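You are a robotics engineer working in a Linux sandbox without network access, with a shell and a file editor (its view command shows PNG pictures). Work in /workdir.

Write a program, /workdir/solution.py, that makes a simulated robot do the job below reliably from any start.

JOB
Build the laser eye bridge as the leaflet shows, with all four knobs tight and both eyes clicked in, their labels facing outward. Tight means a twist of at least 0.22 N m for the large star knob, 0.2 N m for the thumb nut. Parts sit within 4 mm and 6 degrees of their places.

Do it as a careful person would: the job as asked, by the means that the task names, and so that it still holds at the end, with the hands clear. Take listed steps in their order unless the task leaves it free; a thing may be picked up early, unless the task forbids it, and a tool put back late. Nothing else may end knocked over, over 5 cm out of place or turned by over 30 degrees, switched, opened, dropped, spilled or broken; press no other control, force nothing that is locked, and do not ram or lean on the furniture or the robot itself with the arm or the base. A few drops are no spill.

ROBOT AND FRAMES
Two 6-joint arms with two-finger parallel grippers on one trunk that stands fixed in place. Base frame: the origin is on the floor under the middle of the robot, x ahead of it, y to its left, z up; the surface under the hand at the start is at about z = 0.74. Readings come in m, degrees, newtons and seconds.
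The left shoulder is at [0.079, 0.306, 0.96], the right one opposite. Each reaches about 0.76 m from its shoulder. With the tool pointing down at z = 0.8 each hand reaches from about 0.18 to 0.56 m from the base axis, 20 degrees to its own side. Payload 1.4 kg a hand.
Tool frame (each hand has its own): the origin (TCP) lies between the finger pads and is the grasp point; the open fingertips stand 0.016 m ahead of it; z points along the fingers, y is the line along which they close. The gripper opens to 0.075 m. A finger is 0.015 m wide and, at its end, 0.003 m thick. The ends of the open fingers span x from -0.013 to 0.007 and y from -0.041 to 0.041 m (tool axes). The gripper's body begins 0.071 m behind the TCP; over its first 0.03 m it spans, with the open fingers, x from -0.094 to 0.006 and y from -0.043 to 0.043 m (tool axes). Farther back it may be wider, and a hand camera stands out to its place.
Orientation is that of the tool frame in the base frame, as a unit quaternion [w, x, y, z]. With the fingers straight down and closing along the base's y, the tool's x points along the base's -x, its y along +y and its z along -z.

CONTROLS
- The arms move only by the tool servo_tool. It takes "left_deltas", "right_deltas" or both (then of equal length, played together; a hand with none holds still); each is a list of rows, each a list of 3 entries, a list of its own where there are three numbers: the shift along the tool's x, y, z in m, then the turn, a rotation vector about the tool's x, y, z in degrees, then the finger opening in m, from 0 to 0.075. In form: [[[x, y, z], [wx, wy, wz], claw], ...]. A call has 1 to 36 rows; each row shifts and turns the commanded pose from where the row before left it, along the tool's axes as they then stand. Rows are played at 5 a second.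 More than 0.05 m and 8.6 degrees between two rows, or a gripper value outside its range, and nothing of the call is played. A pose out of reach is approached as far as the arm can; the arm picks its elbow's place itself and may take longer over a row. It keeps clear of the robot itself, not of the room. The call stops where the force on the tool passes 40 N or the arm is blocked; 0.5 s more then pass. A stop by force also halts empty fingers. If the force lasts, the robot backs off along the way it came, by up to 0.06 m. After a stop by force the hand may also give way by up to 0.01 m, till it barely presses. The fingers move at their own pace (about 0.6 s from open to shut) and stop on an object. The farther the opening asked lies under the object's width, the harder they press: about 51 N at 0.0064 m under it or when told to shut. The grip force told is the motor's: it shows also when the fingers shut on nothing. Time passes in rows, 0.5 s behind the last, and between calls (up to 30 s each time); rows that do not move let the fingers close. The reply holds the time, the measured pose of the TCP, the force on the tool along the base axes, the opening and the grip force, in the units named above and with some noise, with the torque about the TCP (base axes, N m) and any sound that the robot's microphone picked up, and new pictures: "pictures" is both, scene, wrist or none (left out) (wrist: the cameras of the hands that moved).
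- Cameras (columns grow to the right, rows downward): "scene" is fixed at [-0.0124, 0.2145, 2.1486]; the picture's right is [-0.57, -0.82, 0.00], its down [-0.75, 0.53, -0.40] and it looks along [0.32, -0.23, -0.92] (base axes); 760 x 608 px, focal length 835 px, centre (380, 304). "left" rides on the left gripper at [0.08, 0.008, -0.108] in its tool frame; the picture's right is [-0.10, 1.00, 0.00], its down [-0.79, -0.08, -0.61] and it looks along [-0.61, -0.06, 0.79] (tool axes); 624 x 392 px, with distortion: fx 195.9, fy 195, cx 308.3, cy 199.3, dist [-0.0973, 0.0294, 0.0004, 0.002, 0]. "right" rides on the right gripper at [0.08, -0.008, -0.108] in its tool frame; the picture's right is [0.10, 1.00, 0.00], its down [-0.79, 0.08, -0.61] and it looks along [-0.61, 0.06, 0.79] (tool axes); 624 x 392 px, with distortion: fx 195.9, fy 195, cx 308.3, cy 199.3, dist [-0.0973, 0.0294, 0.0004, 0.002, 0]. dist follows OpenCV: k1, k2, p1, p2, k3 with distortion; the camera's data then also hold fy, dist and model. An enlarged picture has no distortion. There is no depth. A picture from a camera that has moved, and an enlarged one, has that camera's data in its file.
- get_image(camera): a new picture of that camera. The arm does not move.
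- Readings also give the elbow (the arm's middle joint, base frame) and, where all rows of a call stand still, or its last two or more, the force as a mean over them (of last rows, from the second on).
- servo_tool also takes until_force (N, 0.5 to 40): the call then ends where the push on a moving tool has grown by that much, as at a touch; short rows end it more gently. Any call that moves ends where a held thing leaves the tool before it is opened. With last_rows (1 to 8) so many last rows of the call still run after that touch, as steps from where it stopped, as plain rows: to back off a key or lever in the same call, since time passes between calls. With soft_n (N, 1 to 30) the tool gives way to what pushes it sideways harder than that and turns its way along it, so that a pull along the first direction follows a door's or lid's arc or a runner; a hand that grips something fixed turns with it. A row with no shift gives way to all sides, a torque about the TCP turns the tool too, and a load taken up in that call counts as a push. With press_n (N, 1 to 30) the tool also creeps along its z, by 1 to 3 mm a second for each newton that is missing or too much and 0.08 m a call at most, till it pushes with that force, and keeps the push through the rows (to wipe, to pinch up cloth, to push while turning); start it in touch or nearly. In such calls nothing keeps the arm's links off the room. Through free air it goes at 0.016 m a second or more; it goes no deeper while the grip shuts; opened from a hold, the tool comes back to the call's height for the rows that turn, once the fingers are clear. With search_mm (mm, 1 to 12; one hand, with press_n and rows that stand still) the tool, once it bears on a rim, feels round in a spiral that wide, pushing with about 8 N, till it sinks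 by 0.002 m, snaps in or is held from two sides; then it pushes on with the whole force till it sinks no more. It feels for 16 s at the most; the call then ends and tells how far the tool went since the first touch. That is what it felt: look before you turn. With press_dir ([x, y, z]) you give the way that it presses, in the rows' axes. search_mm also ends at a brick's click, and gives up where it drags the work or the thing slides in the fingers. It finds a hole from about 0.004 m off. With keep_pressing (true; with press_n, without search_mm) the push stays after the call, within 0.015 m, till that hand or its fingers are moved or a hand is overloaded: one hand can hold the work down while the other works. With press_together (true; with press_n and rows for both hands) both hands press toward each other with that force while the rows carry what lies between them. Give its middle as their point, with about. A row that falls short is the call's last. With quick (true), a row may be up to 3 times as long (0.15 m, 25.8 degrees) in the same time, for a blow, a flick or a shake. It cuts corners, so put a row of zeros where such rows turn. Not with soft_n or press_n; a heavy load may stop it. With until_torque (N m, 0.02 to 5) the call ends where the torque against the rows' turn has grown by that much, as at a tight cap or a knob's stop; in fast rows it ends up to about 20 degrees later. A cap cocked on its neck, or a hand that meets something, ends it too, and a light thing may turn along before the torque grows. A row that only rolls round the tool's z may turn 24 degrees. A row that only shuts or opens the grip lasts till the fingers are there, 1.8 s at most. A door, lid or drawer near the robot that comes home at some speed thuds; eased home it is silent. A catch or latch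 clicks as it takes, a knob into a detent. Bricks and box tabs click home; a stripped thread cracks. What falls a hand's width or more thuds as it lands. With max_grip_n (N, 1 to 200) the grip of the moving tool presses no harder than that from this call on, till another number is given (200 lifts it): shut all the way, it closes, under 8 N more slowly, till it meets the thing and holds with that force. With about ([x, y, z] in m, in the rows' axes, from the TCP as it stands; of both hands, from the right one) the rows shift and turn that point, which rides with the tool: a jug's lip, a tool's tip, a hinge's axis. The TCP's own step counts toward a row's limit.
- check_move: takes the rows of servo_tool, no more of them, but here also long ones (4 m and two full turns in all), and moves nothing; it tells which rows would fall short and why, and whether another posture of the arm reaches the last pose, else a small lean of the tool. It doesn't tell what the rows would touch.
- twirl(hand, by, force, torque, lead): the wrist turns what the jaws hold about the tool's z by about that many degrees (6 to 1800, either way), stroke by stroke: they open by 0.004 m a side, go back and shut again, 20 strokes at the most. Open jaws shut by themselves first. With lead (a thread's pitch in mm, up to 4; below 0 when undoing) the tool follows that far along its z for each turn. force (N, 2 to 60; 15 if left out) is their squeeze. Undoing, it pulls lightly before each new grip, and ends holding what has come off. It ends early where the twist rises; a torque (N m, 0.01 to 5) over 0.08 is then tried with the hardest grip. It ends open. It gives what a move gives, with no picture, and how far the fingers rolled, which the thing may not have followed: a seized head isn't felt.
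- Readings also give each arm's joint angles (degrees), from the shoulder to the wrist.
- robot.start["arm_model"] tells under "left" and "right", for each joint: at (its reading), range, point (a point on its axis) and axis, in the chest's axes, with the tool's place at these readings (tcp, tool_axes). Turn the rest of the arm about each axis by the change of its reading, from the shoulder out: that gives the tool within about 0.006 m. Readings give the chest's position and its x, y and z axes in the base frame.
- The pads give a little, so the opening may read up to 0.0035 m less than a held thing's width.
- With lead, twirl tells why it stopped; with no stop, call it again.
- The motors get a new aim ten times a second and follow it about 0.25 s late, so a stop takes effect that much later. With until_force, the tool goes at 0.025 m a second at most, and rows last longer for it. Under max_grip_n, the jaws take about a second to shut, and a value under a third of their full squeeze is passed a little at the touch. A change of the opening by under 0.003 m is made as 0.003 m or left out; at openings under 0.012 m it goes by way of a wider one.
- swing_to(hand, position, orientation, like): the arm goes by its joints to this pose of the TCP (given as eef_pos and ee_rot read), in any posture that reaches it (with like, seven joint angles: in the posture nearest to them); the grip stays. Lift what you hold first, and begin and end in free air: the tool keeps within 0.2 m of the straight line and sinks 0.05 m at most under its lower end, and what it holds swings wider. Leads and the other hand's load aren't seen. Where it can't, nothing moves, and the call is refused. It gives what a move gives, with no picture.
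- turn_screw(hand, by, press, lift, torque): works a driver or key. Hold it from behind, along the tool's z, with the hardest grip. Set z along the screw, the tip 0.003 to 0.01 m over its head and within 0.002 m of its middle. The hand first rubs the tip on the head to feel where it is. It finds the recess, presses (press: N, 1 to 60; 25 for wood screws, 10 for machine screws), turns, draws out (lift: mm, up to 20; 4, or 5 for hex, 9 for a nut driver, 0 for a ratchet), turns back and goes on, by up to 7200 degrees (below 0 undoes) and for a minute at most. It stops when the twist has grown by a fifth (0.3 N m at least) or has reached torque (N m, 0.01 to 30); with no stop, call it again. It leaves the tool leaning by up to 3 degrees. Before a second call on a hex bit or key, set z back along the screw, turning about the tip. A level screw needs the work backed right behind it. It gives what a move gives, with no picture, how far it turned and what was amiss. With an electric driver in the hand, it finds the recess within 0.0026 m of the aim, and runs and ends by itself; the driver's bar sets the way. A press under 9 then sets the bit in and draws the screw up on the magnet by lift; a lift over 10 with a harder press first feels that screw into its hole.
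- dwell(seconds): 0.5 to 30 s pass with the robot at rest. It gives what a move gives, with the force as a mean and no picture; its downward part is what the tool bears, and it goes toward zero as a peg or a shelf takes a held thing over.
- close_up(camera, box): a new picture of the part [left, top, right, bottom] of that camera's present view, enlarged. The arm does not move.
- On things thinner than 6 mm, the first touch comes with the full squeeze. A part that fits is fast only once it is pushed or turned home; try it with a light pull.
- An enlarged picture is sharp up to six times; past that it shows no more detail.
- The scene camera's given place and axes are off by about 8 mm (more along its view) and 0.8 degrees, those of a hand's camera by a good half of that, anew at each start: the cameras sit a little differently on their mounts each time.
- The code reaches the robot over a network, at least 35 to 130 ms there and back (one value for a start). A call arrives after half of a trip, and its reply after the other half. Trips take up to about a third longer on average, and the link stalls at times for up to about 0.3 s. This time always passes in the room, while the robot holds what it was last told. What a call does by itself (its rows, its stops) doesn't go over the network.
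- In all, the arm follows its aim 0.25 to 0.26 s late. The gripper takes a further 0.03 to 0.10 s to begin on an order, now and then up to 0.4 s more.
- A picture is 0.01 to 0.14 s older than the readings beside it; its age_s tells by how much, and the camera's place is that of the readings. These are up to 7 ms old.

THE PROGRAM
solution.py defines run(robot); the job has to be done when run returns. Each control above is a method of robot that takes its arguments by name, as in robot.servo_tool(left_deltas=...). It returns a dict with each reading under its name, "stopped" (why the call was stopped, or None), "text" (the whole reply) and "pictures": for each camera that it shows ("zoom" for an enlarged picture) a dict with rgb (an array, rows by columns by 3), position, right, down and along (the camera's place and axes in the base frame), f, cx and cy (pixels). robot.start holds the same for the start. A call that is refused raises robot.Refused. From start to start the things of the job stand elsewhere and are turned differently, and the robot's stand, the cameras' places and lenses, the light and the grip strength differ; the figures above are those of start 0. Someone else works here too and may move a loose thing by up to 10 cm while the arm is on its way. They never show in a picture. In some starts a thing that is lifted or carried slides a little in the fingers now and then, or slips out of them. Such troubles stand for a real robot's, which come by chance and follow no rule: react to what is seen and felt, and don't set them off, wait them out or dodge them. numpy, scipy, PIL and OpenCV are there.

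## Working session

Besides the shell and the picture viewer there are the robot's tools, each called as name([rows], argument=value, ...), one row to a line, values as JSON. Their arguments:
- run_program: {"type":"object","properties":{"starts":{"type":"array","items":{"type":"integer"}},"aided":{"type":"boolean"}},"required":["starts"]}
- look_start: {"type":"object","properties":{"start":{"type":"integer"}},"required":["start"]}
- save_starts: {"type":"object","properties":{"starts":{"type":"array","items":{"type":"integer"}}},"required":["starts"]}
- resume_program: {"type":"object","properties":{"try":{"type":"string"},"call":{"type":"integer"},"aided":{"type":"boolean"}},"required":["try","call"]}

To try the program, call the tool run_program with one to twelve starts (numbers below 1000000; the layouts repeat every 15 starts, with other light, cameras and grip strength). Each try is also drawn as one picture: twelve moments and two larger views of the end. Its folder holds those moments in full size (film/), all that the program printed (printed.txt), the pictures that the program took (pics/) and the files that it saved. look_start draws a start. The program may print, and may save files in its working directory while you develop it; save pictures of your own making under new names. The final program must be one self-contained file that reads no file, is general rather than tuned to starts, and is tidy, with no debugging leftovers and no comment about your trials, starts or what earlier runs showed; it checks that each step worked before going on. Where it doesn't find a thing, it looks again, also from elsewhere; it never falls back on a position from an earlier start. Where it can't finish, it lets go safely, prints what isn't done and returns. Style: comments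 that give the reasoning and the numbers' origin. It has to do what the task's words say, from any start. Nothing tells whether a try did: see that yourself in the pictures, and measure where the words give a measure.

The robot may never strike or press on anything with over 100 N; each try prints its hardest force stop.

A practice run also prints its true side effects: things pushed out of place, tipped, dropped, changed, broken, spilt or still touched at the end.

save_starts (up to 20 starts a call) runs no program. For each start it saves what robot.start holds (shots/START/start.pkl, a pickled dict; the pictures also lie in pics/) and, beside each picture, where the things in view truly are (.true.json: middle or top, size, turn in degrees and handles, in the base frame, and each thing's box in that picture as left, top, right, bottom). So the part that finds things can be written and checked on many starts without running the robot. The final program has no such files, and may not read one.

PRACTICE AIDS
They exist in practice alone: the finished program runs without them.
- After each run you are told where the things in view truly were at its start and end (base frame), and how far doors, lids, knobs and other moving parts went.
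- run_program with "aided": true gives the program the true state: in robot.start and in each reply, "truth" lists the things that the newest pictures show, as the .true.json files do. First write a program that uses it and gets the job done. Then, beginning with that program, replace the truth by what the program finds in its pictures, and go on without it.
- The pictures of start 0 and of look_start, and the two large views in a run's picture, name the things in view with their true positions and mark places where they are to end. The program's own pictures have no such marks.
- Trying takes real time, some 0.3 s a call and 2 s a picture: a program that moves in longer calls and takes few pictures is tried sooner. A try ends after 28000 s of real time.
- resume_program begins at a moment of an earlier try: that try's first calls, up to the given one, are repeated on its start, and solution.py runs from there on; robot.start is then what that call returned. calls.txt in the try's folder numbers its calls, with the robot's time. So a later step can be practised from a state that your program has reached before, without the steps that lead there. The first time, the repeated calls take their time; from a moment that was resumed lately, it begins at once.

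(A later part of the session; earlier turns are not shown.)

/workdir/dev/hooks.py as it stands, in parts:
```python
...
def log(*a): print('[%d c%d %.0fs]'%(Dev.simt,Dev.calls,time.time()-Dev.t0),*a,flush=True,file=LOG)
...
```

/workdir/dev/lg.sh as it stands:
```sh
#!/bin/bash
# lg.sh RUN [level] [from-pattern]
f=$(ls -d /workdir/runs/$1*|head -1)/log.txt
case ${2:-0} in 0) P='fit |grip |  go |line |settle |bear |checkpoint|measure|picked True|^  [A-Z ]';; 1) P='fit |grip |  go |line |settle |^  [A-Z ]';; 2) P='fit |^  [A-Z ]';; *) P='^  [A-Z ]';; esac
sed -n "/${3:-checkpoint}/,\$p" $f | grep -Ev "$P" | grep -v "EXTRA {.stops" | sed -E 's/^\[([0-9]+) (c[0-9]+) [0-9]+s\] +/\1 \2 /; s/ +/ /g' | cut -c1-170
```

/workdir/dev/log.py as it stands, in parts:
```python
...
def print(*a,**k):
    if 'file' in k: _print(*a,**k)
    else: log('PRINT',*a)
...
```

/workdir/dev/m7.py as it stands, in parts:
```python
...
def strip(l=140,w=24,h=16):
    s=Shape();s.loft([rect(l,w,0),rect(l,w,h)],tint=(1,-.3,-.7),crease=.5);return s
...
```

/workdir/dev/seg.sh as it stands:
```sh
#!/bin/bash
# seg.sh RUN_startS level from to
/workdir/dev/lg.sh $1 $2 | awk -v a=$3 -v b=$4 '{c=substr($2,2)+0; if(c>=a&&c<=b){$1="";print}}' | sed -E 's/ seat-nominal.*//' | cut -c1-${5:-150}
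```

```bash
cd /workdir && dev/seg.sh 042_start66 3 100 140 140 | grep -v "=== \|scan" | cut -c1-150 | head -50; echo; dev/seg.sh 042_start66 3 232 256 200 | grep -v "=== \|scan" | head -40
```

```text
 c108 PICK post [456.7 -18.63 749.1 ] right cost 16.8 tilt 25 open 35 pinch [ 9.72 2.24 88. ]
 c109 grip 35.0 -> 34.7 0.1 moved [-0.33 -0.03 -0.17 | 0.01 0.11 -0.01]
 c110 go right [ 46. 50. 80. 32. 17. -46.] err [ 0.08 -0.7 -0.1 0.2 -0.43 -0.01] 9s
 c111 fit post q 0.39 n 49 [0.58 -3.01 0.30 | 0.12 0.02 -0.22] pic 1
 c111 SIGHT post True [-0.13 130.56 1.82 | 179.61 5.05 -0.05] pic 2
 c111 picked False moved [-0.13 130.56 1.82 | 179.61 5.05 -0.05] in hand pinch
 c112 PICK post [460.38 -23.88 751.3 ] right cost 12.5 tilt 25 open 28 pinch [-3.06 -2.57 88. ]
 c113 grip 28.0 -> 27.6 0.1 moved [-0.18 -0.18 -0.70 | -0.07 0.06 0.01]
 c114 go right [ 42. 44. 91. 27. 16. -49.] err [-0.21 0.45 0.06 -0.26 -0.21 0.06] 7s
 c115 fit post q 0.43 n 52 [1.59 0.58 0.20 | 0.06 0.00 -0.35] pic 3
 c115 fit post q 0.41 n 53 [-0.31 0.24 2.09 | 3.98 -1.66 1.13] pic 4
 c115 SIGHT post False [0.00 0.00 0.00 | 0.00 0.00 0.00] pic 0
 c115 picked False moved [0.00 0.00 0.00 | 0.00 0.00 0.00] in hand pinch
 c117 fit post q 1.18 n 159 [-0.65 -0.23 -0.26 | -0.06 0.27 -0.01] pic 5
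 c117 PICK laser eye [469.66 -1.93 748.47] right cost 13.1 tilt 11 open 54 pinch [-0. -9.19 43. ]
 c119 grip 54.0 -> 53.6 0.1 moved [0.44 0.18 0.01 | -0.00 -0.07 0.30]
 c119 go right [ 39. 55. 66. 49. 2. -50.] err [-0.22 -0.45 0.24 0.04 -0.2 -0.23] 8s
 c120 fit laser eye q 0.46 n 79 [2.52 -2.18 -0.12 | 0.09 -0.08 -0.46] pic 6
 c120 fit laser eye q 0.57 n 111 [0.04 -0.96 1.20 | 1.53 -0.03 -0.04] pic 7
 c121 line err [-1.36 0.29 -0.58 | 0.02 0.23 -0.11] F [0.4, 1.4, 1.4] sag [ 0.04 0.05 0.01 -0.02 0.02 -0.16]
 c122 fit laser eye q 0.58 n 103 [0.07 -2.97 2.23 | -0.20 0.04 0.25] pic 8
 c122 fit laser eye q 0.59 n 105 [-0.00 -1.52 1.80 | 2.84 0.11 0.07] pic 9
 c123 line err [-0.58 -1.29 -0.85 | -0.21 0.02 -0.10] F [-0.2, 0.5, 0.8] sag [ 0.03 0.03 0.19 -0.05 0.07 -0.15]
 c123 settle [-0.58 -1.29 -0.85 | -0.21 0.02 -0.10] -> [-0.58 -1.29 -0.85 | -0.21 0.02 -0.10] True 0
 c124 fit laser eye q 0.47 n 79 [0.39 0.91 0.73 | 0.02 -0.02 -0.20] pic 10
 c124 fit laser eye q 0.46 n 79 [0.26 -2.93 3.39 | 6.79 -0.38 -0.41] pic 11
 c125 grip 0.0 -> 4.2 60.0 moved [-4.56 -0.54 -1.96 | 0.14 1.17 -0.11]
 c127 PRINT Step not done, as the right hand did not get there (it fell short of its aim); trying again.
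 c132 grip 7.7 -> 8.0 0.0 moved [-0.01 0.08 -0.08 | 0.00 -0.00 0.01]
 c134 grip 16.2 -> 16.1 0.2 moved [-0.08 0.01 -0.01 | -0.01 0.01 0.00]
 c134 PRINT Step not done, as the right hand did not get there (it fell short of its aim); trying again.
 c136 line err [2.67 2.20 5.90 | 0.52 -0.61 -0.00] F [0.8, 0.3, -1.8] sag [ 0. -0.13 -0.34 0.05 0. 0. ]

 c233 fit post q 1.10 n 228 [0.09 0.05 0.04 | -0.22 -0.38 -0.05] pic 77
 c233 fit seat q 0.92 n 468 [0.36 0.92 1.13 | -0.01 0.00 0.04] pic 79
 c233 measure: part-home [-1.64 -2.27 29.57 | -1.52 0.17 0.72] depth 25.9
 c235 settle [2.40 1.41 0.33 | 1.26 -0.41 -0.72] -> [0.44 -0.11 0.02 | 0.52 0.40 -0.18] True 2
 c237 fit post q 1.10 n 225 [-0.03 0.07 0.03 | 0.10 0.08 0.00] pic 81
 c237 fit seat q 0.91 n 464 [0.03 0.78 0.73 | -0.01 0.01 0.02] pic 83
 c237 measure: part-home [0.76 -0.38 30.30 | -0.58 -0.61 0.21] depth 25.9
 c240 fit post q 1.10 n 256 [-0.14 0.15 -0.34 | 0.42 0.41 -0.11] pic 85
 c240 fit seat q 0.94 n 492 [-0.02 0.92 0.77 | 0.00 0.00 0.09] pic 87
 c240 measure: part-home [-0.67 0.63 19.16 | 0.46 0.34 0.03] depth 25.9
 c241 OOR ["left hand out of reach, approached as far as the arm can: row 1 (row 1: the arm can't take that pose from this posture; short by 0.0 m and 3.0 degrees)"] [
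 c241 grip 17.7 -> 18.5 8.8 moved [-1.51 1.31 -2.60 | 0.52 0.53 -0.07]
 c242 line False err [-0.95 1.63 -8.83 | -1.94 -1.91 -0.01] F [-1.5, 0.5, 1.6] sag [ 0.02 0.1 -0.4 0.06 0.07 0.03]
 c244 OOR ["left hand out of reach, approached as far as the arm can: row 1 (row 1: the arm can't take that pose from this posture; short by 0.0 m and 5.0 degrees)"] [
 c244 grip 22.4 -> 22.7 0.4 moved [3.47 -4.21 15.29 | -1.36 -1.29 -0.01]
 c246 grip 30.9 -> 30.8 0.0 moved [-0.36 -0.22 1.53 | 0.11 0.12 -0.02]
 c248 fit seat q 0.96 n 531 [-0.08 1.33 -0.36 | 0.01 0.01 -0.07] pic 89
 c248 fit post q 1.08 n 236 [-0.33 0.13 -0.28 | 0.08 0.18 -0.35] pic 91
 c248 gauge post -0.3 [-0.40 1.46 -0.64 | 0.09 0.18 -0.26]
 c249 OOR ['left hand out of reach, approached as far as the arm can: row 1 (row 1: the arm is stretched; short by 0.004 m and 1.0 degrees)'] [-47.13 68.51 28.65 36.82
 c250 PRINT Step not done, as the left hand did not get there (it fell short of its aim); trying again.
 c252 line err [-0.87 2.56 -3.04 | 0.21 0.24 -0.10] F [-3.4, 3.3, 0.4] sag [ 0.07 -0.35 2. -0.84 0.08 0.05]
 c254 grip 75.0 -> 74.9 0.0 moved [-0.29 -0.46 0.28 | -0.42 0.31 0.03]
 c254 go left [-33. 59. 59. 29. 16. -55.] err [ 0.19 -0.54 2.2 -0.82 0.25 0.16] 6s
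 c256 fit seat q 0.94 n 580 [-0.50 0.97 0.30 | -0.01 0.01 -0.17] pic 93
 c256 fit post q 1.09 n 333 [-0.24 0.11 -0.32 | -0.09 -0.05 -0.06] pic 95
 c256 gauge post -0.3 [-0.74 1.08 -0.02 | -0.00 0.13 -0.32]
```

```bash
cd /workdir && python - <<'EOF'
import glob,re,numpy as np
for f in sorted(glob.glob('/workdir/runs/03[5-9]_*/log.txt')+glob.glob('/workdir/runs/042_*/log.txt')):
    go=''
    for l in open(f):
        if ' go ' in l: go=re.sub(r'.* go (.*) err.*',r'\1',l.strip())
        m=re.search(r'(c\d+).* grip (\S+) -> (\S+).*moved \[(.*) \| (.*)\]',l)
        if m and np.linalg.norm(np.array(m[4].split(),float))>9: print(f[14:25],m[1],m[2],m[3],m[4],'|',m[5],re.sub(' +',' ',go))
EOF
dev/seg.sh 042_start66 3 215 233 200 | grep -v "=== \|scan\| fit" | head; cat dev/r5.py
```

```text
035_start41 c154 21.9 22.3 4.20 -4.94 9.81 | -1.96 -1.76 -0.08 left [-47. 45. 83. -13. 2. -2.]
035_start44 c503 22.0 21.5 2.74 -3.16 11.13 | -1.01 -0.86 0.30 left [-59. 71. 27. 27. -40. -28.]
035_start49 c374 21.9 22.4 5.87 -2.08 7.69 | -0.64 -2.16 -0.19 left [-15. 12. 129. -21. 22. 10.]
038_start52 c191 22.1 21.7 3.52 -4.56 9.05 | -1.66 -1.39 -0.07 left [-51. 44. 82. -12. -11. -9.]
038_start57 c203 21.8 22.3 5.15 -4.68 7.01 | -1.12 -1.02 -0.25 left [-33. 35. 79. 27. 24. 28.]
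038_start57 c1405 0.0 0.0 1.17 0.31 -28.38 | -4.43 2.62 1.08 right [ 63. 63. 97. -71. 42. -89.]
038_start57 c1406 75.0 73.4 -0.20 -5.23 33.42 | 5.78 -4.17 -2.48 right [ 63. 63. 97. -71. 42. -89.]
039_start50 c317 10.1 10.6 6.27 5.93 8.19 | 1.81 -1.86 -0.05 right [42. 30. 78. 22. 14. 18.]
039_start51 c187 22.3 22.8 3.86 -3.85 8.17 | -1.45 -1.34 0.01 left [-48. 48. 76. -4. -6. -5.]
039_start55 c324 10.1 10.6 5.83 6.20 9.05 | 2.09 -2.11 0.05 right [46. 28. 87. 10. 28. 18.]
039_start60 c148 21.9 22.4 4.98 -6.13 12.62 | -2.28 -1.90 -0.05 left [-51. 51. 69. -10. -1. -1.]
042_start66 c244 22.4 22.7 3.47 -4.21 15.29 | -1.36 -1.29 -0.01 left [-48. 48. 78. -8. -6. -5.]
042_start67 c203 22.2 21.8 3.49 -4.59 8.73 | -1.74 -1.45 -0.07 left [-51. 45. 79. -9. -11. -9.]
 c215 grip 0.0 -> 18.2 59.4 moved [1.13 0.04 1.35 | -0.16 -0.37 0.10]
 c216 line err [0.69 0.06 6.25 | -0.03 -0.33 0.05] F [0.4, -0.8, -4.3] sag [ 0.06 -0.29 0.13 -0.15 0.16 -0.25]
 c217 picked True moved [-2.56 0.15 2.97 | 0.25 -0.14 0.00] in hand pinch [-0.21 -0.39 88.07]
 c218 go left [-48. 48. 78. -8. -6. -5.] err [-0.03 -0.41 0.3 -0.47 0.45 -0.02] 6s
 c220 line err [1.04 -0.48 -1.84 | 0.12 -0.06 -0.14] F [-0.4, -0.2, -1.0] sag [ 0.07 -0.05 -0.11 -0.02 -0.06 -0.13]
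 c222 measure: part-home [-7.91 1.44 37.54 | 0.11 0.25 0.19] depth 25.9
 c223 line err [0.49 -2.83 -0.18 | -0.01 -0.41 -0.24] F [-5.0, 4.5, -0.3] sag [ 0.02 0.1 -0.52 -0.08 -0.08 0.07]
 c231 settle [1.12 -2.86 -0.15 | -0.01 -0.41 -0.24] -> [0.32 -0.24 -0.01 | 1.12 -0.82 -1.03] True 8
 c233 measure: part-home [-1.64 -2.27 29.57 | -1.52 0.17 0.72] depth 25.9
def run(robot):
    _print(robot.start['stopped'],robot.start['text'][:330],'...',robot.start['text'][-420:])
```

```bash
cd /workdir && wc -l src/* && cat src/10_geometry.py src/20_vision.py
```

```text
   191 src/10_geometry.py
   344 src/20_vision.py
   336 src/30_things.py
   322 src/40_arm.py
    53 src/45_blobs.py
   191 src/50_bench.py
   182 src/55_survey.py
   129 src/57_calibrate.py
   239 src/60_plan.py
   216 src/70_hand.py
   217 src/75_join.py
   156 src/80_screw.py
   175 src/90_job.py
  2751 total
"""Builds the laser eye bridge that the leaflet shows.

The arms are soft and read their own pose a few degrees wrong, while the parts fit within a
millimetre. So the program works by sight:

1. Each hand looks at its own fingers and at the screwed-down base from several sides. That gives
   the errors of its joints and of its camera's mount.
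2. The loose parts are found by colour and measured by laying their outlines on enlarged pictures.
3. For each step of the leaflet a planner picks arm and grasp. Where no single grasp reaches from the
   part to its place, the part is set down on the way and taken anew.
4. Above its place the held part and the place are measured in the same picture, lined up, and
   joined. Each step is checked before the next begins.

Lengths are in metres and angles in radians, except where a table says millimetres or degrees.
"""
import itertools
from collections import namedtuple

import cv2
import numpy as np
from scipy.optimize import least_squares
from scipy.spatial import ConvexHull
from scipy.spatial.transform import Rotation

MM = 1e-3
DEG = np.pi / 180
TABLE = 0.74                    # the table's top, from the task
UP = np.array([0., 0., 1.])


class Mishap(Exception):
    """Something did not go as planned; the step can be tried again."""


class GiveUp(Exception):
    """The job cannot be finished."""


# ----------------------------------------------------------------------------------------------
# Poses: 4 x 4 matrices, or stacks of them
# ----------------------------------------------------------------------------------------------

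def turn(axis, angle):
    """Pose that turns by `angle` about coordinate axis 0, 1 or 2."""
    i, j = (axis + 1) % 3, (axis + 2) % 3
    T = np.zeros(np.shape(angle) + (4, 4))
    T[..., axis, axis] = T[..., 3, 3] = 1
    T[..., i, i] = T[..., j, j] = np.cos(angle)
    T[..., j, i] = np.sin(angle)
    T[..., i, j] = -T[..., j, i]
    return T


def frame(R=np.eye(3), p=(0., 0., 0.)):
    T = np.zeros(np.broadcast_shapes(np.shape(R)[:-2], np.shape(p)[:-1]) + (4, 4))
    T[..., :3, :3], T[..., :3, 3], T[..., 3, 3] = R, p, 1
    return T


def shift(x=0., y=0., z=0.):
    return frame(p=np.stack(np.broadcast_arrays(x, y, z), -1))


def inverse(T):
    R = np.swapaxes(T[..., :3, :3], -1, -2)
    return frame(R, -(R @ T[..., :3, 3:])[..., 0])


def pose_of(x):
    """Pose from a shift and a rotation vector."""
    return frame(Rotation.from_rotvec(x[..., 3:]).as_matrix(), x[..., :3])


def vector_of(T):
    return np.concatenate([T[..., :3, 3], Rotation.from_matrix(T[..., :3, :3]).as_rotvec()], -1)


def place(T, points):
    return np.asarray(points) @ T[:3, :3].T + T[:3, 3]


def about(point, T):
    """The motion T, carried out about `point` instead of the origin."""
    return frame(p=point) @ T @ frame(p=-np.asarray(point))


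def unit(v):
    v = np.asarray(v, float)
    return v / (np.linalg.norm(v, axis=-1, keepdims=True) + 1e-12)


def length(v):
    return np.linalg.norm(v, axis=-1)


def spread(mm, degrees):
    """Six standard deviations of a pose, from one or three numbers each."""
    return np.r_[np.broadcast_to(mm, 3) * MM, np.broadcast_to(degrees, 3) * DEG]


def pointing(azimuth, tilt):
    """Tool with level jaws, its fingers leaning from straight down toward `azimuth`."""
    return turn(2, azimuth) @ turn(1, np.pi - tilt)


# ----------------------------------------------------------------------------------------------
# The arm's chain. Lengths and joint ranges are those of robot.start["arm_model"].
# ----------------------------------------------------------------------------------------------

SHOULDER_OUT, UPPER_ARM, FOREARM, ELBOW_OUT, WRIST = 0.02, 0.264, 0.245, 0.06, 0.074
WRIST_TO_TCP = np.array([0.044, 0., 0.1663])
ELBOW_STRAIGHT = np.arctan2(ELBOW_OUT, FOREARM)
# Some degrees inside the true ranges, since the command has to lead the joint against friction.
# The elbow stays bent by 12 degrees, which costs 3 mm of reach and keeps it off its singularity;
# folded tighter than 138 degrees it can bring the hand against the shoulder.
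JOINT_LOW = np.array([-110, -60, 12 + ELBOW_STRAIGHT / DEG, -84, -84, -114]) * DEG
JOINT_HIGH = np.array([110, 114, 138, 84, 84, 114]) * DEG


def chain(q):
    """Elbow, forearm's end, wrist frame and tool frame, seen from the shoulder."""
    a, b, c = q[..., 1], q[..., 1] + q[..., 2], q[..., 1] + q[..., 2] + q[..., 3]
    out = np.stack([np.cos(q[..., 0]), np.sin(q[..., 0]), 0 * a], -1)

    def step(r, z):
        return out * r[..., None] + UP * z[..., None]

    elbow = step(SHOULDER_OUT + UPPER_ARM * np.sin(a), UPPER_ARM * np.cos(a))
    end = elbow + step(FOREARM * np.sin(b) - ELBOW_OUT * np.cos(b), FOREARM * np.cos(b) + ELBOW_OUT * np.sin(b))
    wrist = frame(p=end + step(WRIST * np.sin(c), WRIST * np.cos(c))) @ turn(2, q[..., 0]) @ turn(1, c)
    return elbow, end, wrist, wrist @ turn(0, q[..., 4]) @ turn(2, q[..., 5]) @ frame(p=WRIST_TO_TCP)


def joints_for(T):
    """Inverse of `chain`, elbow up. Out of reach, the elbow comes out straight."""
    R = T[..., :3, :3]
    w = T[..., :3, 3] - R @ WRIST_TO_TCP
    heading = np.arctan2(w[..., 1], w[..., 0])
    M = turn(2, -heading)[..., :3, :3] @ R
    pitch = np.arctan2(M[..., 0, 2], M[..., 2, 2]) % (2 * np.pi)
    r = np.hypot(w[..., 0], w[..., 1]) - SHOULDER_OUT - WRIST * np.sin(pitch)
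    z = w[..., 2] - WRIST * np.cos(pitch)
    a, b = UPPER_ARM, np.hypot(FOREARM, ELBOW_OUT)
    bend = np.arccos(np.clip((r * r + z * z - a * a - b * b) / (2 * a * b), -1, 1))
    lift = np.arctan2(r, z) - np.arctan2(b * np.sin(bend), a + b * np.cos(bend))
    elbow = bend + ELBOW_STRAIGHT
    return np.stack([heading, lift, elbow, pitch - lift - elbow, -np.arcsin(np.clip(M[..., 1, 2], -1, 1)),
                     np.arctan2(M[..., 1, 0], M[..., 1, 1])], -1)


def room(q):
    """How far the tightest joint is from its limit; negative beyond it."""
    return np.minimum(q - JOINT_LOW, JOINT_HIGH - q).min(-1)


def wrist_reach(q):
    """How far the wrist stands out from the first joint's axis."""
    wrist = chain(q)[2][..., :3, 3]
    return wrist[..., 0] * np.cos(q[..., 0]) + wrist[..., 1] * np.sin(q[..., 0])


def gravity_load(q):
    """Rough share of the arm's weight that bends each joint, about 1 at full stretch."""
    a, b, c = q[..., 1], q[..., 1] + q[..., 2], q[..., 1] + q[..., 2] + q[..., 3]
    hand = np.sin(c) * np.cos(q[..., 4])
    elbow = 0.12 * hand + 0.5 * np.sin(b - ELBOW_STRAIGHT)
    return np.stack([0 * a, elbow + 0.8 * np.sin(a), elbow, hand, np.sin(q[..., 4]) * np.cos(c), 0 * a], -1)


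def levers(q):
    """The tool's place, and for each joint the shift and the turn that it gives the tool."""
    elbow, end, wrist, tool = chain(q)
    level, tip = wrist[..., :3, 1], tool[..., :3, 3]
    axes = np.stack([UP + 0 * level, level, level, level, wrist[..., :3, 0], tool[..., :3, 2]], -2)
    hinges = np.stack([0 * end, SHOULDER_OUT * np.cross(level, UP), elbow, end] + [wrist[..., :3, 3]] * 2, -2)
    return tip, np.concatenate([np.cross(axes, tip[..., None, :] - hinges), axes], -1)


def jacobian(pose, q):
    """Change of the shift and the turn of pose(q), in the outer axes, with each joint."""
    T = pose(q[..., None, :] + 1e-6 * np.vstack([np.zeros(6), np.eye(6)]))
    return np.swapaxes(difference(T[..., 1:, :, :], T[..., :1, :, :]), -1, -2) / 1e-6


def difference(goal, T):
    """Shift and turn, in the outer axes, that bring T to goal."""
    turns = goal[..., :3, :3] @ np.swapaxes(T[..., :3, :3], -1, -2)
    turns = Rotation.from_matrix(turns.reshape(-1, 3, 3)).as_rotvec().reshape(turns.shape[:-1])
    return np.concatenate([goal[..., :3, 3] - T[..., :3, 3], turns], -1)


# ----------------------------------------------------------------------------------------------
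# Vision: known outlines are laid on pictures
# ----------------------------------------------------------------------------------------------

# A fit's quality is the share of a thing's outline that the pictures confirm. Stray edges confirm
# up to 0.4 of a wrong outline; in good light a right one gets 0.8 or more.
FAINT, FOUND, SURE, PERFECT = 0.45, 0.6, 0.85, 0.95
SHORT_REACH, LONG_REACH = (5, 4, 3, 2, 1.5, 1.5), (14, 9, 6, 4, 3, 2, 1.5)      # pixels, round by round
# Brightness, "less green" and "redder than blue". The cameras' grain is almost all in the first.
COLOUR_AXES = (unit([[1, 1, 1], [1, -2, 1], [1, 0, -1]]) * [[1], [3], [3]]).T


def given_pose(picture):
    axes = np.array([picture["right"], picture["down"], picture["along"]]).T
    return frame(Rotation.from_matrix(axes).as_matrix(), picture["position"])


class View:
    """A picture with its camera's pose. `mask` marks what the robot itself covers."""

    def __init__(self, picture, camera, T):
        self.camera, self.T = camera, T
        self.image = picture["rgb"].astype(np.float32)
        self.size = np.array(self.image.shape[1::-1])
        self.focal = np.array([picture["f"], picture.get("fy", picture["f"])])
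        self.centre = np.array([picture["cx"], picture["cy"]]) - 0.5     # pixels count from their middles
        self.dist = np.array(picture["dist"], float) if picture.get("dist") is not None else None
        self.mask = np.zeros(self.image.shape[:2], np.uint8)
        self.grains = {}
        smooth = cv2.blur(self.image, (2, 3))[::3]
        self.noise = np.median(length(smooth[:, 2::3] - smooth[:, :-2:3]))     # most of a picture is plain

    def project(self, points):
        """Pixels and depths of points."""
        v = (np.asarray(points) - self.T[:3, 3]) @ self.T[:3, :3]
        x = np.clip(v[..., :2] / np.maximum(v[..., 2:], MM), -20, 20)
        if self.dist is not None:
            k1, k2, p1, p2 = self.dist[:4]
            a, b = x[..., 0], x[..., 1]
            r = a * a + b * b
            gain = 1 + k1 * np.minimum(r, 6) + k2 * np.minimum(r, 6) ** 2
            x = np.stack([a * gain + 2 * p1 * a * b + p2 * (r + 2 * a * a),
                          b * gain + p1 * (r + 2 * b * b) + 2 * p2 * a * b], -1)
        return x * self.focal + self.centre, v[..., 2]

    def rays(self, pixels):
        """Directions of sight, scaled to a depth of 1."""
        x = (np.asarray(pixels, float) - self.centre) / self.focal
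        if self.dist is not None:
            x = cv2.undistortPointsIter(x.reshape(-1, 1, 2), np.eye(3), self.dist, None, None,
                                        (3, 20, 1e-6)).reshape(x.shape)
        return np.concatenate([x, np.ones_like(x[..., :1])], -1) @ self.T[:3, :3].T

    def at_height(self, pixels, z):
        d = self.rays(pixels)
        return self.T[:3, 3] + d * ((z - self.T[2, 3]) / np.minimum(d[..., 2:], -1e-3))

    def pixels(self, point, size):
        """How many pixels a length spans near a point."""
        return self.focal[0] * size / max(self.project(point)[1], 0.02)

    def sample(self, pixels, image=None):
        grid = np.asarray(pixels, np.float32)
        out = cv2.remap(self.image if image is None else image, grid.reshape(len(grid), -1, 2), None,
                        cv2.INTER_LINEAR, borderMode=cv2.BORDER_REPLICATE)
        return out.reshape(grid.shape[:-1] + out.shape[2:])

    def shows(self, points):
        """Which points lie in the picture and off the mask."""
        pixels, depth = self.project(points)
        ok = (depth > 0.01) & ((pixels > 3) & (pixels < self.size - 4)).all(-1)
        u, v = pixels[ok].round().astype(int).T
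        ok[ok] = self.mask[v, u] == 0
        return ok

    def paint(self, mask, shape, T, grow=0.):
        """Marks in `mask` what the shape covers, and `grow` metres around it."""
        for corners in shape.hulls:
            corners = place(T, corners)
            pixels, depth = self.project(corners)
            if (depth > 0.005).sum() > 2:
                hull = cv2.convexHull(np.clip(pixels[depth > 0.005], -4000, 4000).round().astype(np.int32))
                cv2.fillConvexPoly(mask, hull, 255)
                cv2.polylines(mask, [hull], True, 255, 2 + int(min(2 * self.pixels(corners.mean(0), grow), 200)))

    def paint_balls(self, mask, centres, radii):
        pixels, depth = self.project(centres)
        for p, d, r in zip(pixels, depth, radii):
            if d > 2 * r and np.abs(p).max() < 4000:
                cv2.circle(mask, (int(p[0]), int(p[1])), int(1.2 * self.focal[0] * r / d) + 2, 255, -1)

    def grain(self, step):
        """Edge directions as doubled angles, of even strength, at every step-th pixel."""
        if step not in self.grains:
            image = cv2.GaussianBlur(self.image, (0, 0), 0.7 * step)
            gx, gy = cv2.Sobel(image, -1, 1, 0) / 8, cv2.Sobel(image, -1, 0, 1) / 8
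            power = (gx * gx + gy * gy).sum(2) + (6 / step) ** 2           # weaker slopes are noise
            g = np.dstack([(gx * gx - gy * gy).sum(2), 2 * (gx * gy).sum(2)]) / power[..., None]
            g[self.mask > 0] = 0
            self.grains[step] = cv2.GaussianBlur(g, (0, 0), 0.6 * step)[::step, ::step]
        return self.grains[step]


def rectangle(a, b, z, x=0., y=0.):
    return np.array([[x + i * a / 2, y + j * b / 2, z] for i, j in ((1, -1), (1, 1), (-1, 1), (-1, -1))], float)


def circle(diameter, z, x=0., y=0., lobes=0., n=48):
    """With `lobes`, six waves of that depth are cut into the rim."""
    t = np.arange(n) * 2 * np.pi / n
    r = diameter / 2 - lobes * (1 - np.cos(6 * t)) / 2
    return np.c_[x + r * np.cos(t), y + r * np.sin(t), np.full(n, z)]


DARK = (-1, -1, -1)


class Shape:
    """The edges that a thing shows and the convex pieces that hide them; built in millimetres.

    An edge has the normals of its two faces, a weight as a silhouette, a weight as a crease, and
    perhaps a tint: the way in which the colour changes on entering the thing. `contrast` is the
    share of its outline that can be expected to show.
    """

    def __init__(self, contrast=1.):
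        self.table, self.contrast = np.zeros((0, 20)), contrast
        self.planes, self.hulls = [], []

    def edges(self, a, b, n1, n2, crease=1., tint=(0, 0, 0), weight=1., inward=None):
        inward = -(n1 + n2) if inward is None else inward
        # Long edges count less for their length, and are cut up so that perspective spreads their points evenly.
        pieces = np.ceil(length(b - a) / 30 + 1e-9).astype(int)
        columns = [a * MM, b * MM, n1, n2, unit(inward), unit(tint), np.reshape(crease, (-1, 1)),
                   weight / np.sqrt(pieces[:, None])]
        for row, count in zip(np.hstack([c * np.ones((len(a), 1)) for c in columns]), pieces):
            cuts = np.linspace(row[:3], row[3:6], count + 1)
            self.table = np.vstack([self.table, np.c_[cuts[:-1], cuts[1:], np.tile(row[6:], (count, 1))]])
        return self

    def solid(self, corners):
        hull = ConvexHull(np.asarray(corners) * MM)
        self.planes.append(np.unique(hull.equations.round(6), axis=0))
        self.hulls.append(hull.points[hull.vertices])
        return self

    def loft(self, rings, crease=1., skip=(), solid=True, **look):
        """A body through rings that run counterclockwise, stacked along their normal."""
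        V = np.array(rings, float)
        W = np.roll(V, -1, 1)
        sides = unit(np.cross(W[1:] - V[:-1], V[1:] - W[:-1]))
        n = V.shape[1]
        up = unit(np.cross(V[0, n // 4] - V[0, 0], V[0, n // 2] - V[0, 0])) * np.ones((n, 1))
        faces = [-up, *sides, up]

        def add(a, b, n1, n2):
            self.edges(a, b, n1, n2, crease * ((n1 * n2).sum(1) < 0.6), **look)

        for k in range(len(V)):
            if k not in skip:
                add(V[k], W[k], faces[k], faces[k + 1])
            if k and length(V[k, 0] - V[k - 1, 0]) > 1.5:
                add(V[k - 1], V[k], np.roll(faces[k], 1, 0), faces[k])
        return self.solid(V[:, ::max(1, n // 12)].reshape(-1, 3)) if solid else self

    def block(self, width, y0, y1, z0, z1, x=0., **look):
        return self.loft([rectangle(width, y1 - y0, z, x, (y0 + y1) / 2) for z in (z0, z1)], **look)

    def mark(self, ring, normal=UP, **look):
        """A closed line on a flat face."""
        normal, ahead = np.array(normal, float), np.roll(ring, -1, 0)
        return self.edges(ring, ahead, normal, normal, inward=np.cross(normal, ahead - ring), **look)

    def add(self, other, T):
        R, table = T[:3, :3], other.table.copy()
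        table[:, :15] = (table[:, :15].reshape(-1, 5, 3) @ R.T).reshape(-1, 15)
        table[:, :6] += np.tile(T[:3, 3], 2)
        self.table = np.vstack([self.table, table])
        self.planes += [H @ inverse(T) for H in other.planes]
        self.hulls += [place(T, corners) for corners in other.hulls]
        return self

    def hides(self, points, eye, slack=0.25 * MM):
        """Which lines of sight go deeper than `slack` through one of the pieces."""
        hidden = np.zeros(len(points), bool)
        for H in self.planes:
            a, b = points @ H[:, :3].T + H[:, 3] + slack, H[:, :3] @ eye + H[:, 3] + slack
            near = np.flatnonzero(~((a > 0) & (b > 0)).any(1))
            if len(near):
                a = a[near]
                t = a / (a - b + 1e-15)
                hidden[near] |= np.where(a > 0, t, 0).max(1) < np.where(b > 0, t, 1).min(1)
        return hidden


Outline = namedtuple("Outline", "points pixels normals tint weight")
Fit = namedtuple("Fit", "T quality support covariance")


def outline(shape, T, view, others=(), step=4., whole=False):
    """Points every `step` pixels along the edges that the view should show. Normals point inward.
    With `whole`, those outside the picture or under its mask count too."""
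    E = shape.table
    eye = place(inverse(T), view.T[:3, 3])
    sight = eye - (E[:, 0:3] + E[:, 3:6]) / 2
    front1, front2 = (E[:, 6:9] * sight).sum(1) > 0, (E[:, 9:12] * sight).sum(1) > 0
    rim = (front1 != front2) | (front1 & (E[:, 6:9] == E[:, 9:12]).all(1))
    keep = rim | (front1 & front2 & (E[:, 18] > 0))
    E, rim = E[keep], rim[keep]
    ends, depth = view.project(place(T, E[:, :6].reshape(-1, 2, 3)))
    count = np.where((depth > 0.01).all(1), np.minimum(length(ends[:, 0] - ends[:, 1]) / step, 250), 0)
    first = np.r_[0, np.cumsum(count)]
    t = np.arange(0.5, first[-1])
    k = np.searchsorted(first, t, "right") - 1
    points = E[k, :3] + (E[k, 3:6] - E[k, :3]) * ((t - first[k]) / count[k])[:, None]
    ok = view.shows(place(T, points)) | whole
    ok[ok] = ~shape.hides(points[ok], eye)
    for other, pose in others:
        back = inverse(pose)
        ok[ok] = ~other.hides(place(back @ T, points[ok]), place(back, view.T[:3, 3]), -0.3 * MM)
    points, E, rim = points[ok], E[k[ok]], rim[k[ok]]
    pixels, ahead, inside = view.project(place(T, [points, points + 1e-4 * unit(E[:, 3:6] - E[:, :3]),
                                                   points + 1e-4 * E[:, 12:15]]))[0]
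    normals = unit(ahead - pixels)[:, ::-1] * [-1, 1]
    normals *= np.where((normals * (inside - pixels)).sum(1) < 0, -1, 1)[:, None]
    return Outline(points, pixels, normals, E[:, 15:18] * rim[:, None], E[:, 19] * np.where(rim, 1, E[:, 18]))


def nearest_edges(view, line, reach):
    """For each point of an outline: the way along its normal to the likeliest edge, and its clarity."""
    s = np.arange(-np.ceil(reach) - 2, np.ceil(reach) + 2.01, 0.5)
    across, along = line.normals[:, None, None], line.normals[:, None, None, ::-1] * [1, -1]
    profile = view.sample(line.pixels[:, None, None] + s[:, None, None] * across
                          + np.linspace(-3, 3, 5)[:, None] * along).mean(2)
    slope = (profile[:, 4:] + profile[:, 3:-1] - profile[:, 1:-3] - profile[:, :-4]) / 2
    change = slope @ COLOUR_AXES
    # Glare can make a black thing brighter than the table, but not as green.
    rise = length(change) * (((slope * line.tint[:, None]).sum(2) >= 0) | (change[..., 1] > 2.5))
    s, middle = s[3:-3], rise[:, 1:-1]
    peak = (middle >= rise[:, :-2]) & (middle > rise[:, 2:])
    j = np.argmax(peak * np.sqrt(middle) * np.exp(-0.5 * (s / (0.8 * reach)) ** 2), 1)
    i = np.arange(len(j))
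    a, b, c = rise[i, j], rise[i, j + 1], rise[i, j + 2]
    offset = s[j] + 0.25 * np.clip((a - c) / np.minimum(a - 2 * b + c, -1e-6), -1, 1)
    return offset, np.clip((b - 5 - view.noise) / 20, 0, 1) * peak[i, j]


def fit(shape, expected, views, sigma, reach=(6, 4, 3, 2, 1.5), others=(), axes=None, start=None):
    """Moves a shape till its edges lie on the pictures' edges.

    It may stray from `expected` by about `sigma`, counted in `axes` (a frame in the world; if left
    out, level axes at its origin). Quality is the share of the outline that was found within a pixel;
    the few points that alone fix some direction, like the ends of a bar, count more.
    """
    axes = frame(p=expected[:3, 3]) if axes is None else axes
    inner = inverse(axes) @ expected
    x = np.zeros(6) if start is None else vector_of(inverse(axes) @ start @ inverse(inner))
    prior = np.diag(sigma ** -2.)
    for span in reach:
        poses = axes @ pose_of(x + 1e-5 * np.vstack([np.zeros(6), np.eye(6)])) @ inner
        rows = []
        for view in views:
            line = outline(shape, poses[0], view, others)
            if len(line.points) > 2:
                moved = view.project(line.points @ np.swapaxes(poses[1:, :3, :3], 1, 2) + poses[1:, None, :3, 3])[0]
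                slopes = ((moved - line.pixels) * line.normals).sum(2).T / 1e-5
                rows.append(np.c_[(slopes, *nearest_edges(view, line, span), line.weight)])
        if not rows:
            return Fit(poses[0], 0., 0, np.diag(sigma ** 2))
        rows = np.vstack(rows)
        J, (offset, clarity, weight), step = rows[:, :6], rows[:, 6:].T, np.zeros(6)
        weight = weight * min(1, 100 / weight.sum())        # neighbours err alike, so more points add nothing
        for scale in span / np.arange(1, 5):
            w = clarity * weight / (1 + ((offset - J @ step) / max(scale, 0.35)) ** 2) ** 2 / max(1, span / 2) ** 2
            H = J.T @ (J * w[:, None]) + prior
            step = np.linalg.solve(H, J.T @ (w * offset) - prior @ x)
        x = x + step
    found = (np.abs(offset - J @ step) < 1) & (clarity > 0)
    leverage = weight * (J @ np.linalg.inv(J.T @ (J * weight[:, None]) + prior) * J).sum(1)
    quality = found @ (weight / weight.sum() + leverage / leverage.sum()) / 2 / shape.contrast
    return Fit(axes @ pose_of(x) @ inner, quality, int(found.sum()), np.linalg.inv(H))


def seek(shape, poses, view, radius, others=(), level=True, step=2):
    """Slides the outline of each pose over the picture by up to `radius` metres; the best come first.

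    With `level` the thing keeps its height, otherwise its distance from the camera.
    """
    middle = np.vstack(shape.hulls or [shape.table[:, :3]]).mean(0)
    r = int(min(view.pixels(place(poses[0], middle), radius), 260) / step) + 1
    grain = np.moveaxis(cv2.copyMakeBorder(view.grain(step), r, r + 1, r, r + 1, cv2.BORDER_CONSTANT), 2, 0).copy()
    found = []
    for T in poses:
        line = outline(shape, T, view, others, 2. * step)
        if len(line.points) < 8:
            continue
        some = slice(None, None, 1 + len(line.points) // 150)
        nx, ny = line.normals[some].T
        wanted = (np.c_[nx * nx - ny * ny, 2 * nx * ny] * line.weight[some, None]).tolist()
        score = np.zeros((2 * r + 1, 2 * r + 1), np.float32)
        for (u, v), (a, b) in zip(np.round(line.pixels[some] / step).astype(int), wanted):
            window = grain[:, v:v + 2 * r + 1, u:u + 2 * r + 1]
            score += a * window[0] + b * window[1]
        v, u = np.unravel_index(score.argmax(), score.shape)
        point = place(T, line.points.mean(0))
        pixel, depth = view.project(point)
        pixel = pixel + step * np.array([u - r, v - r])
        there = view.at_height(pixel, point[2]) if level else view.T[:3, 3] + view.rays(pixel) * depth
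        found.append((score.max() / line.weight[some].sum(), frame(p=there - point) @ T))
    return [T for _, T in sorted(found, key=lambda f: -f[0])]


def locate(shape, poses, views, radius, sigma, others=(), level=True, tries=3):
    """Best fit near any of the poses, which are all at one height."""
    size = views[0].pixels(poses[0][:3, 3], np.ptp(shape.table[:, :3], axis=0).max())
    step = int(np.clip(size / 70, 1, 3))
    reach = (3 * step, 2 * step + 1, 3, 2, 1.5)
    fits = [fit(shape, shift(z=poses[0][2, 3] - T[2, 3]) @ T, views, sigma, reach, others, start=T)
            for T in seek(shape, poses, views[0], radius, others, level, step)[:tries]]
    return max(fits, key=lambda f: f.quality, default=Fit(poses[0], 0., 0, np.diag(sigma ** 2)))


def beats(other, found):
    """Whether a fit from a wide search is clearly better than one near the expected pose."""
    return other.quality > found.quality + 0.05 and other.support > 0.9 * found.support


def steady_fit(shape, expected, views, sigma, radius=0.008, others=(), axes=None):
    """A fit from a good guess. As it may catch a wrong edge, other beginnings are tried till one is perfect."""
    def beginnings():
        yield None, SHORT_REACH
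        for view in views:
            for T in seek(shape, [expected], view, radius, others, level=False):
                yield T, SHORT_REACH
        yield None, LONG_REACH

    best = None
    for start, reach in beginnings():
        found = fit(shape, expected, views, sigma, reach, others, axes, start)
        if best is None or found.support * found.quality > best.support * best.quality:
            best = found
        if best.quality * shape.contrast > PERFECT:
            break
    return best
```

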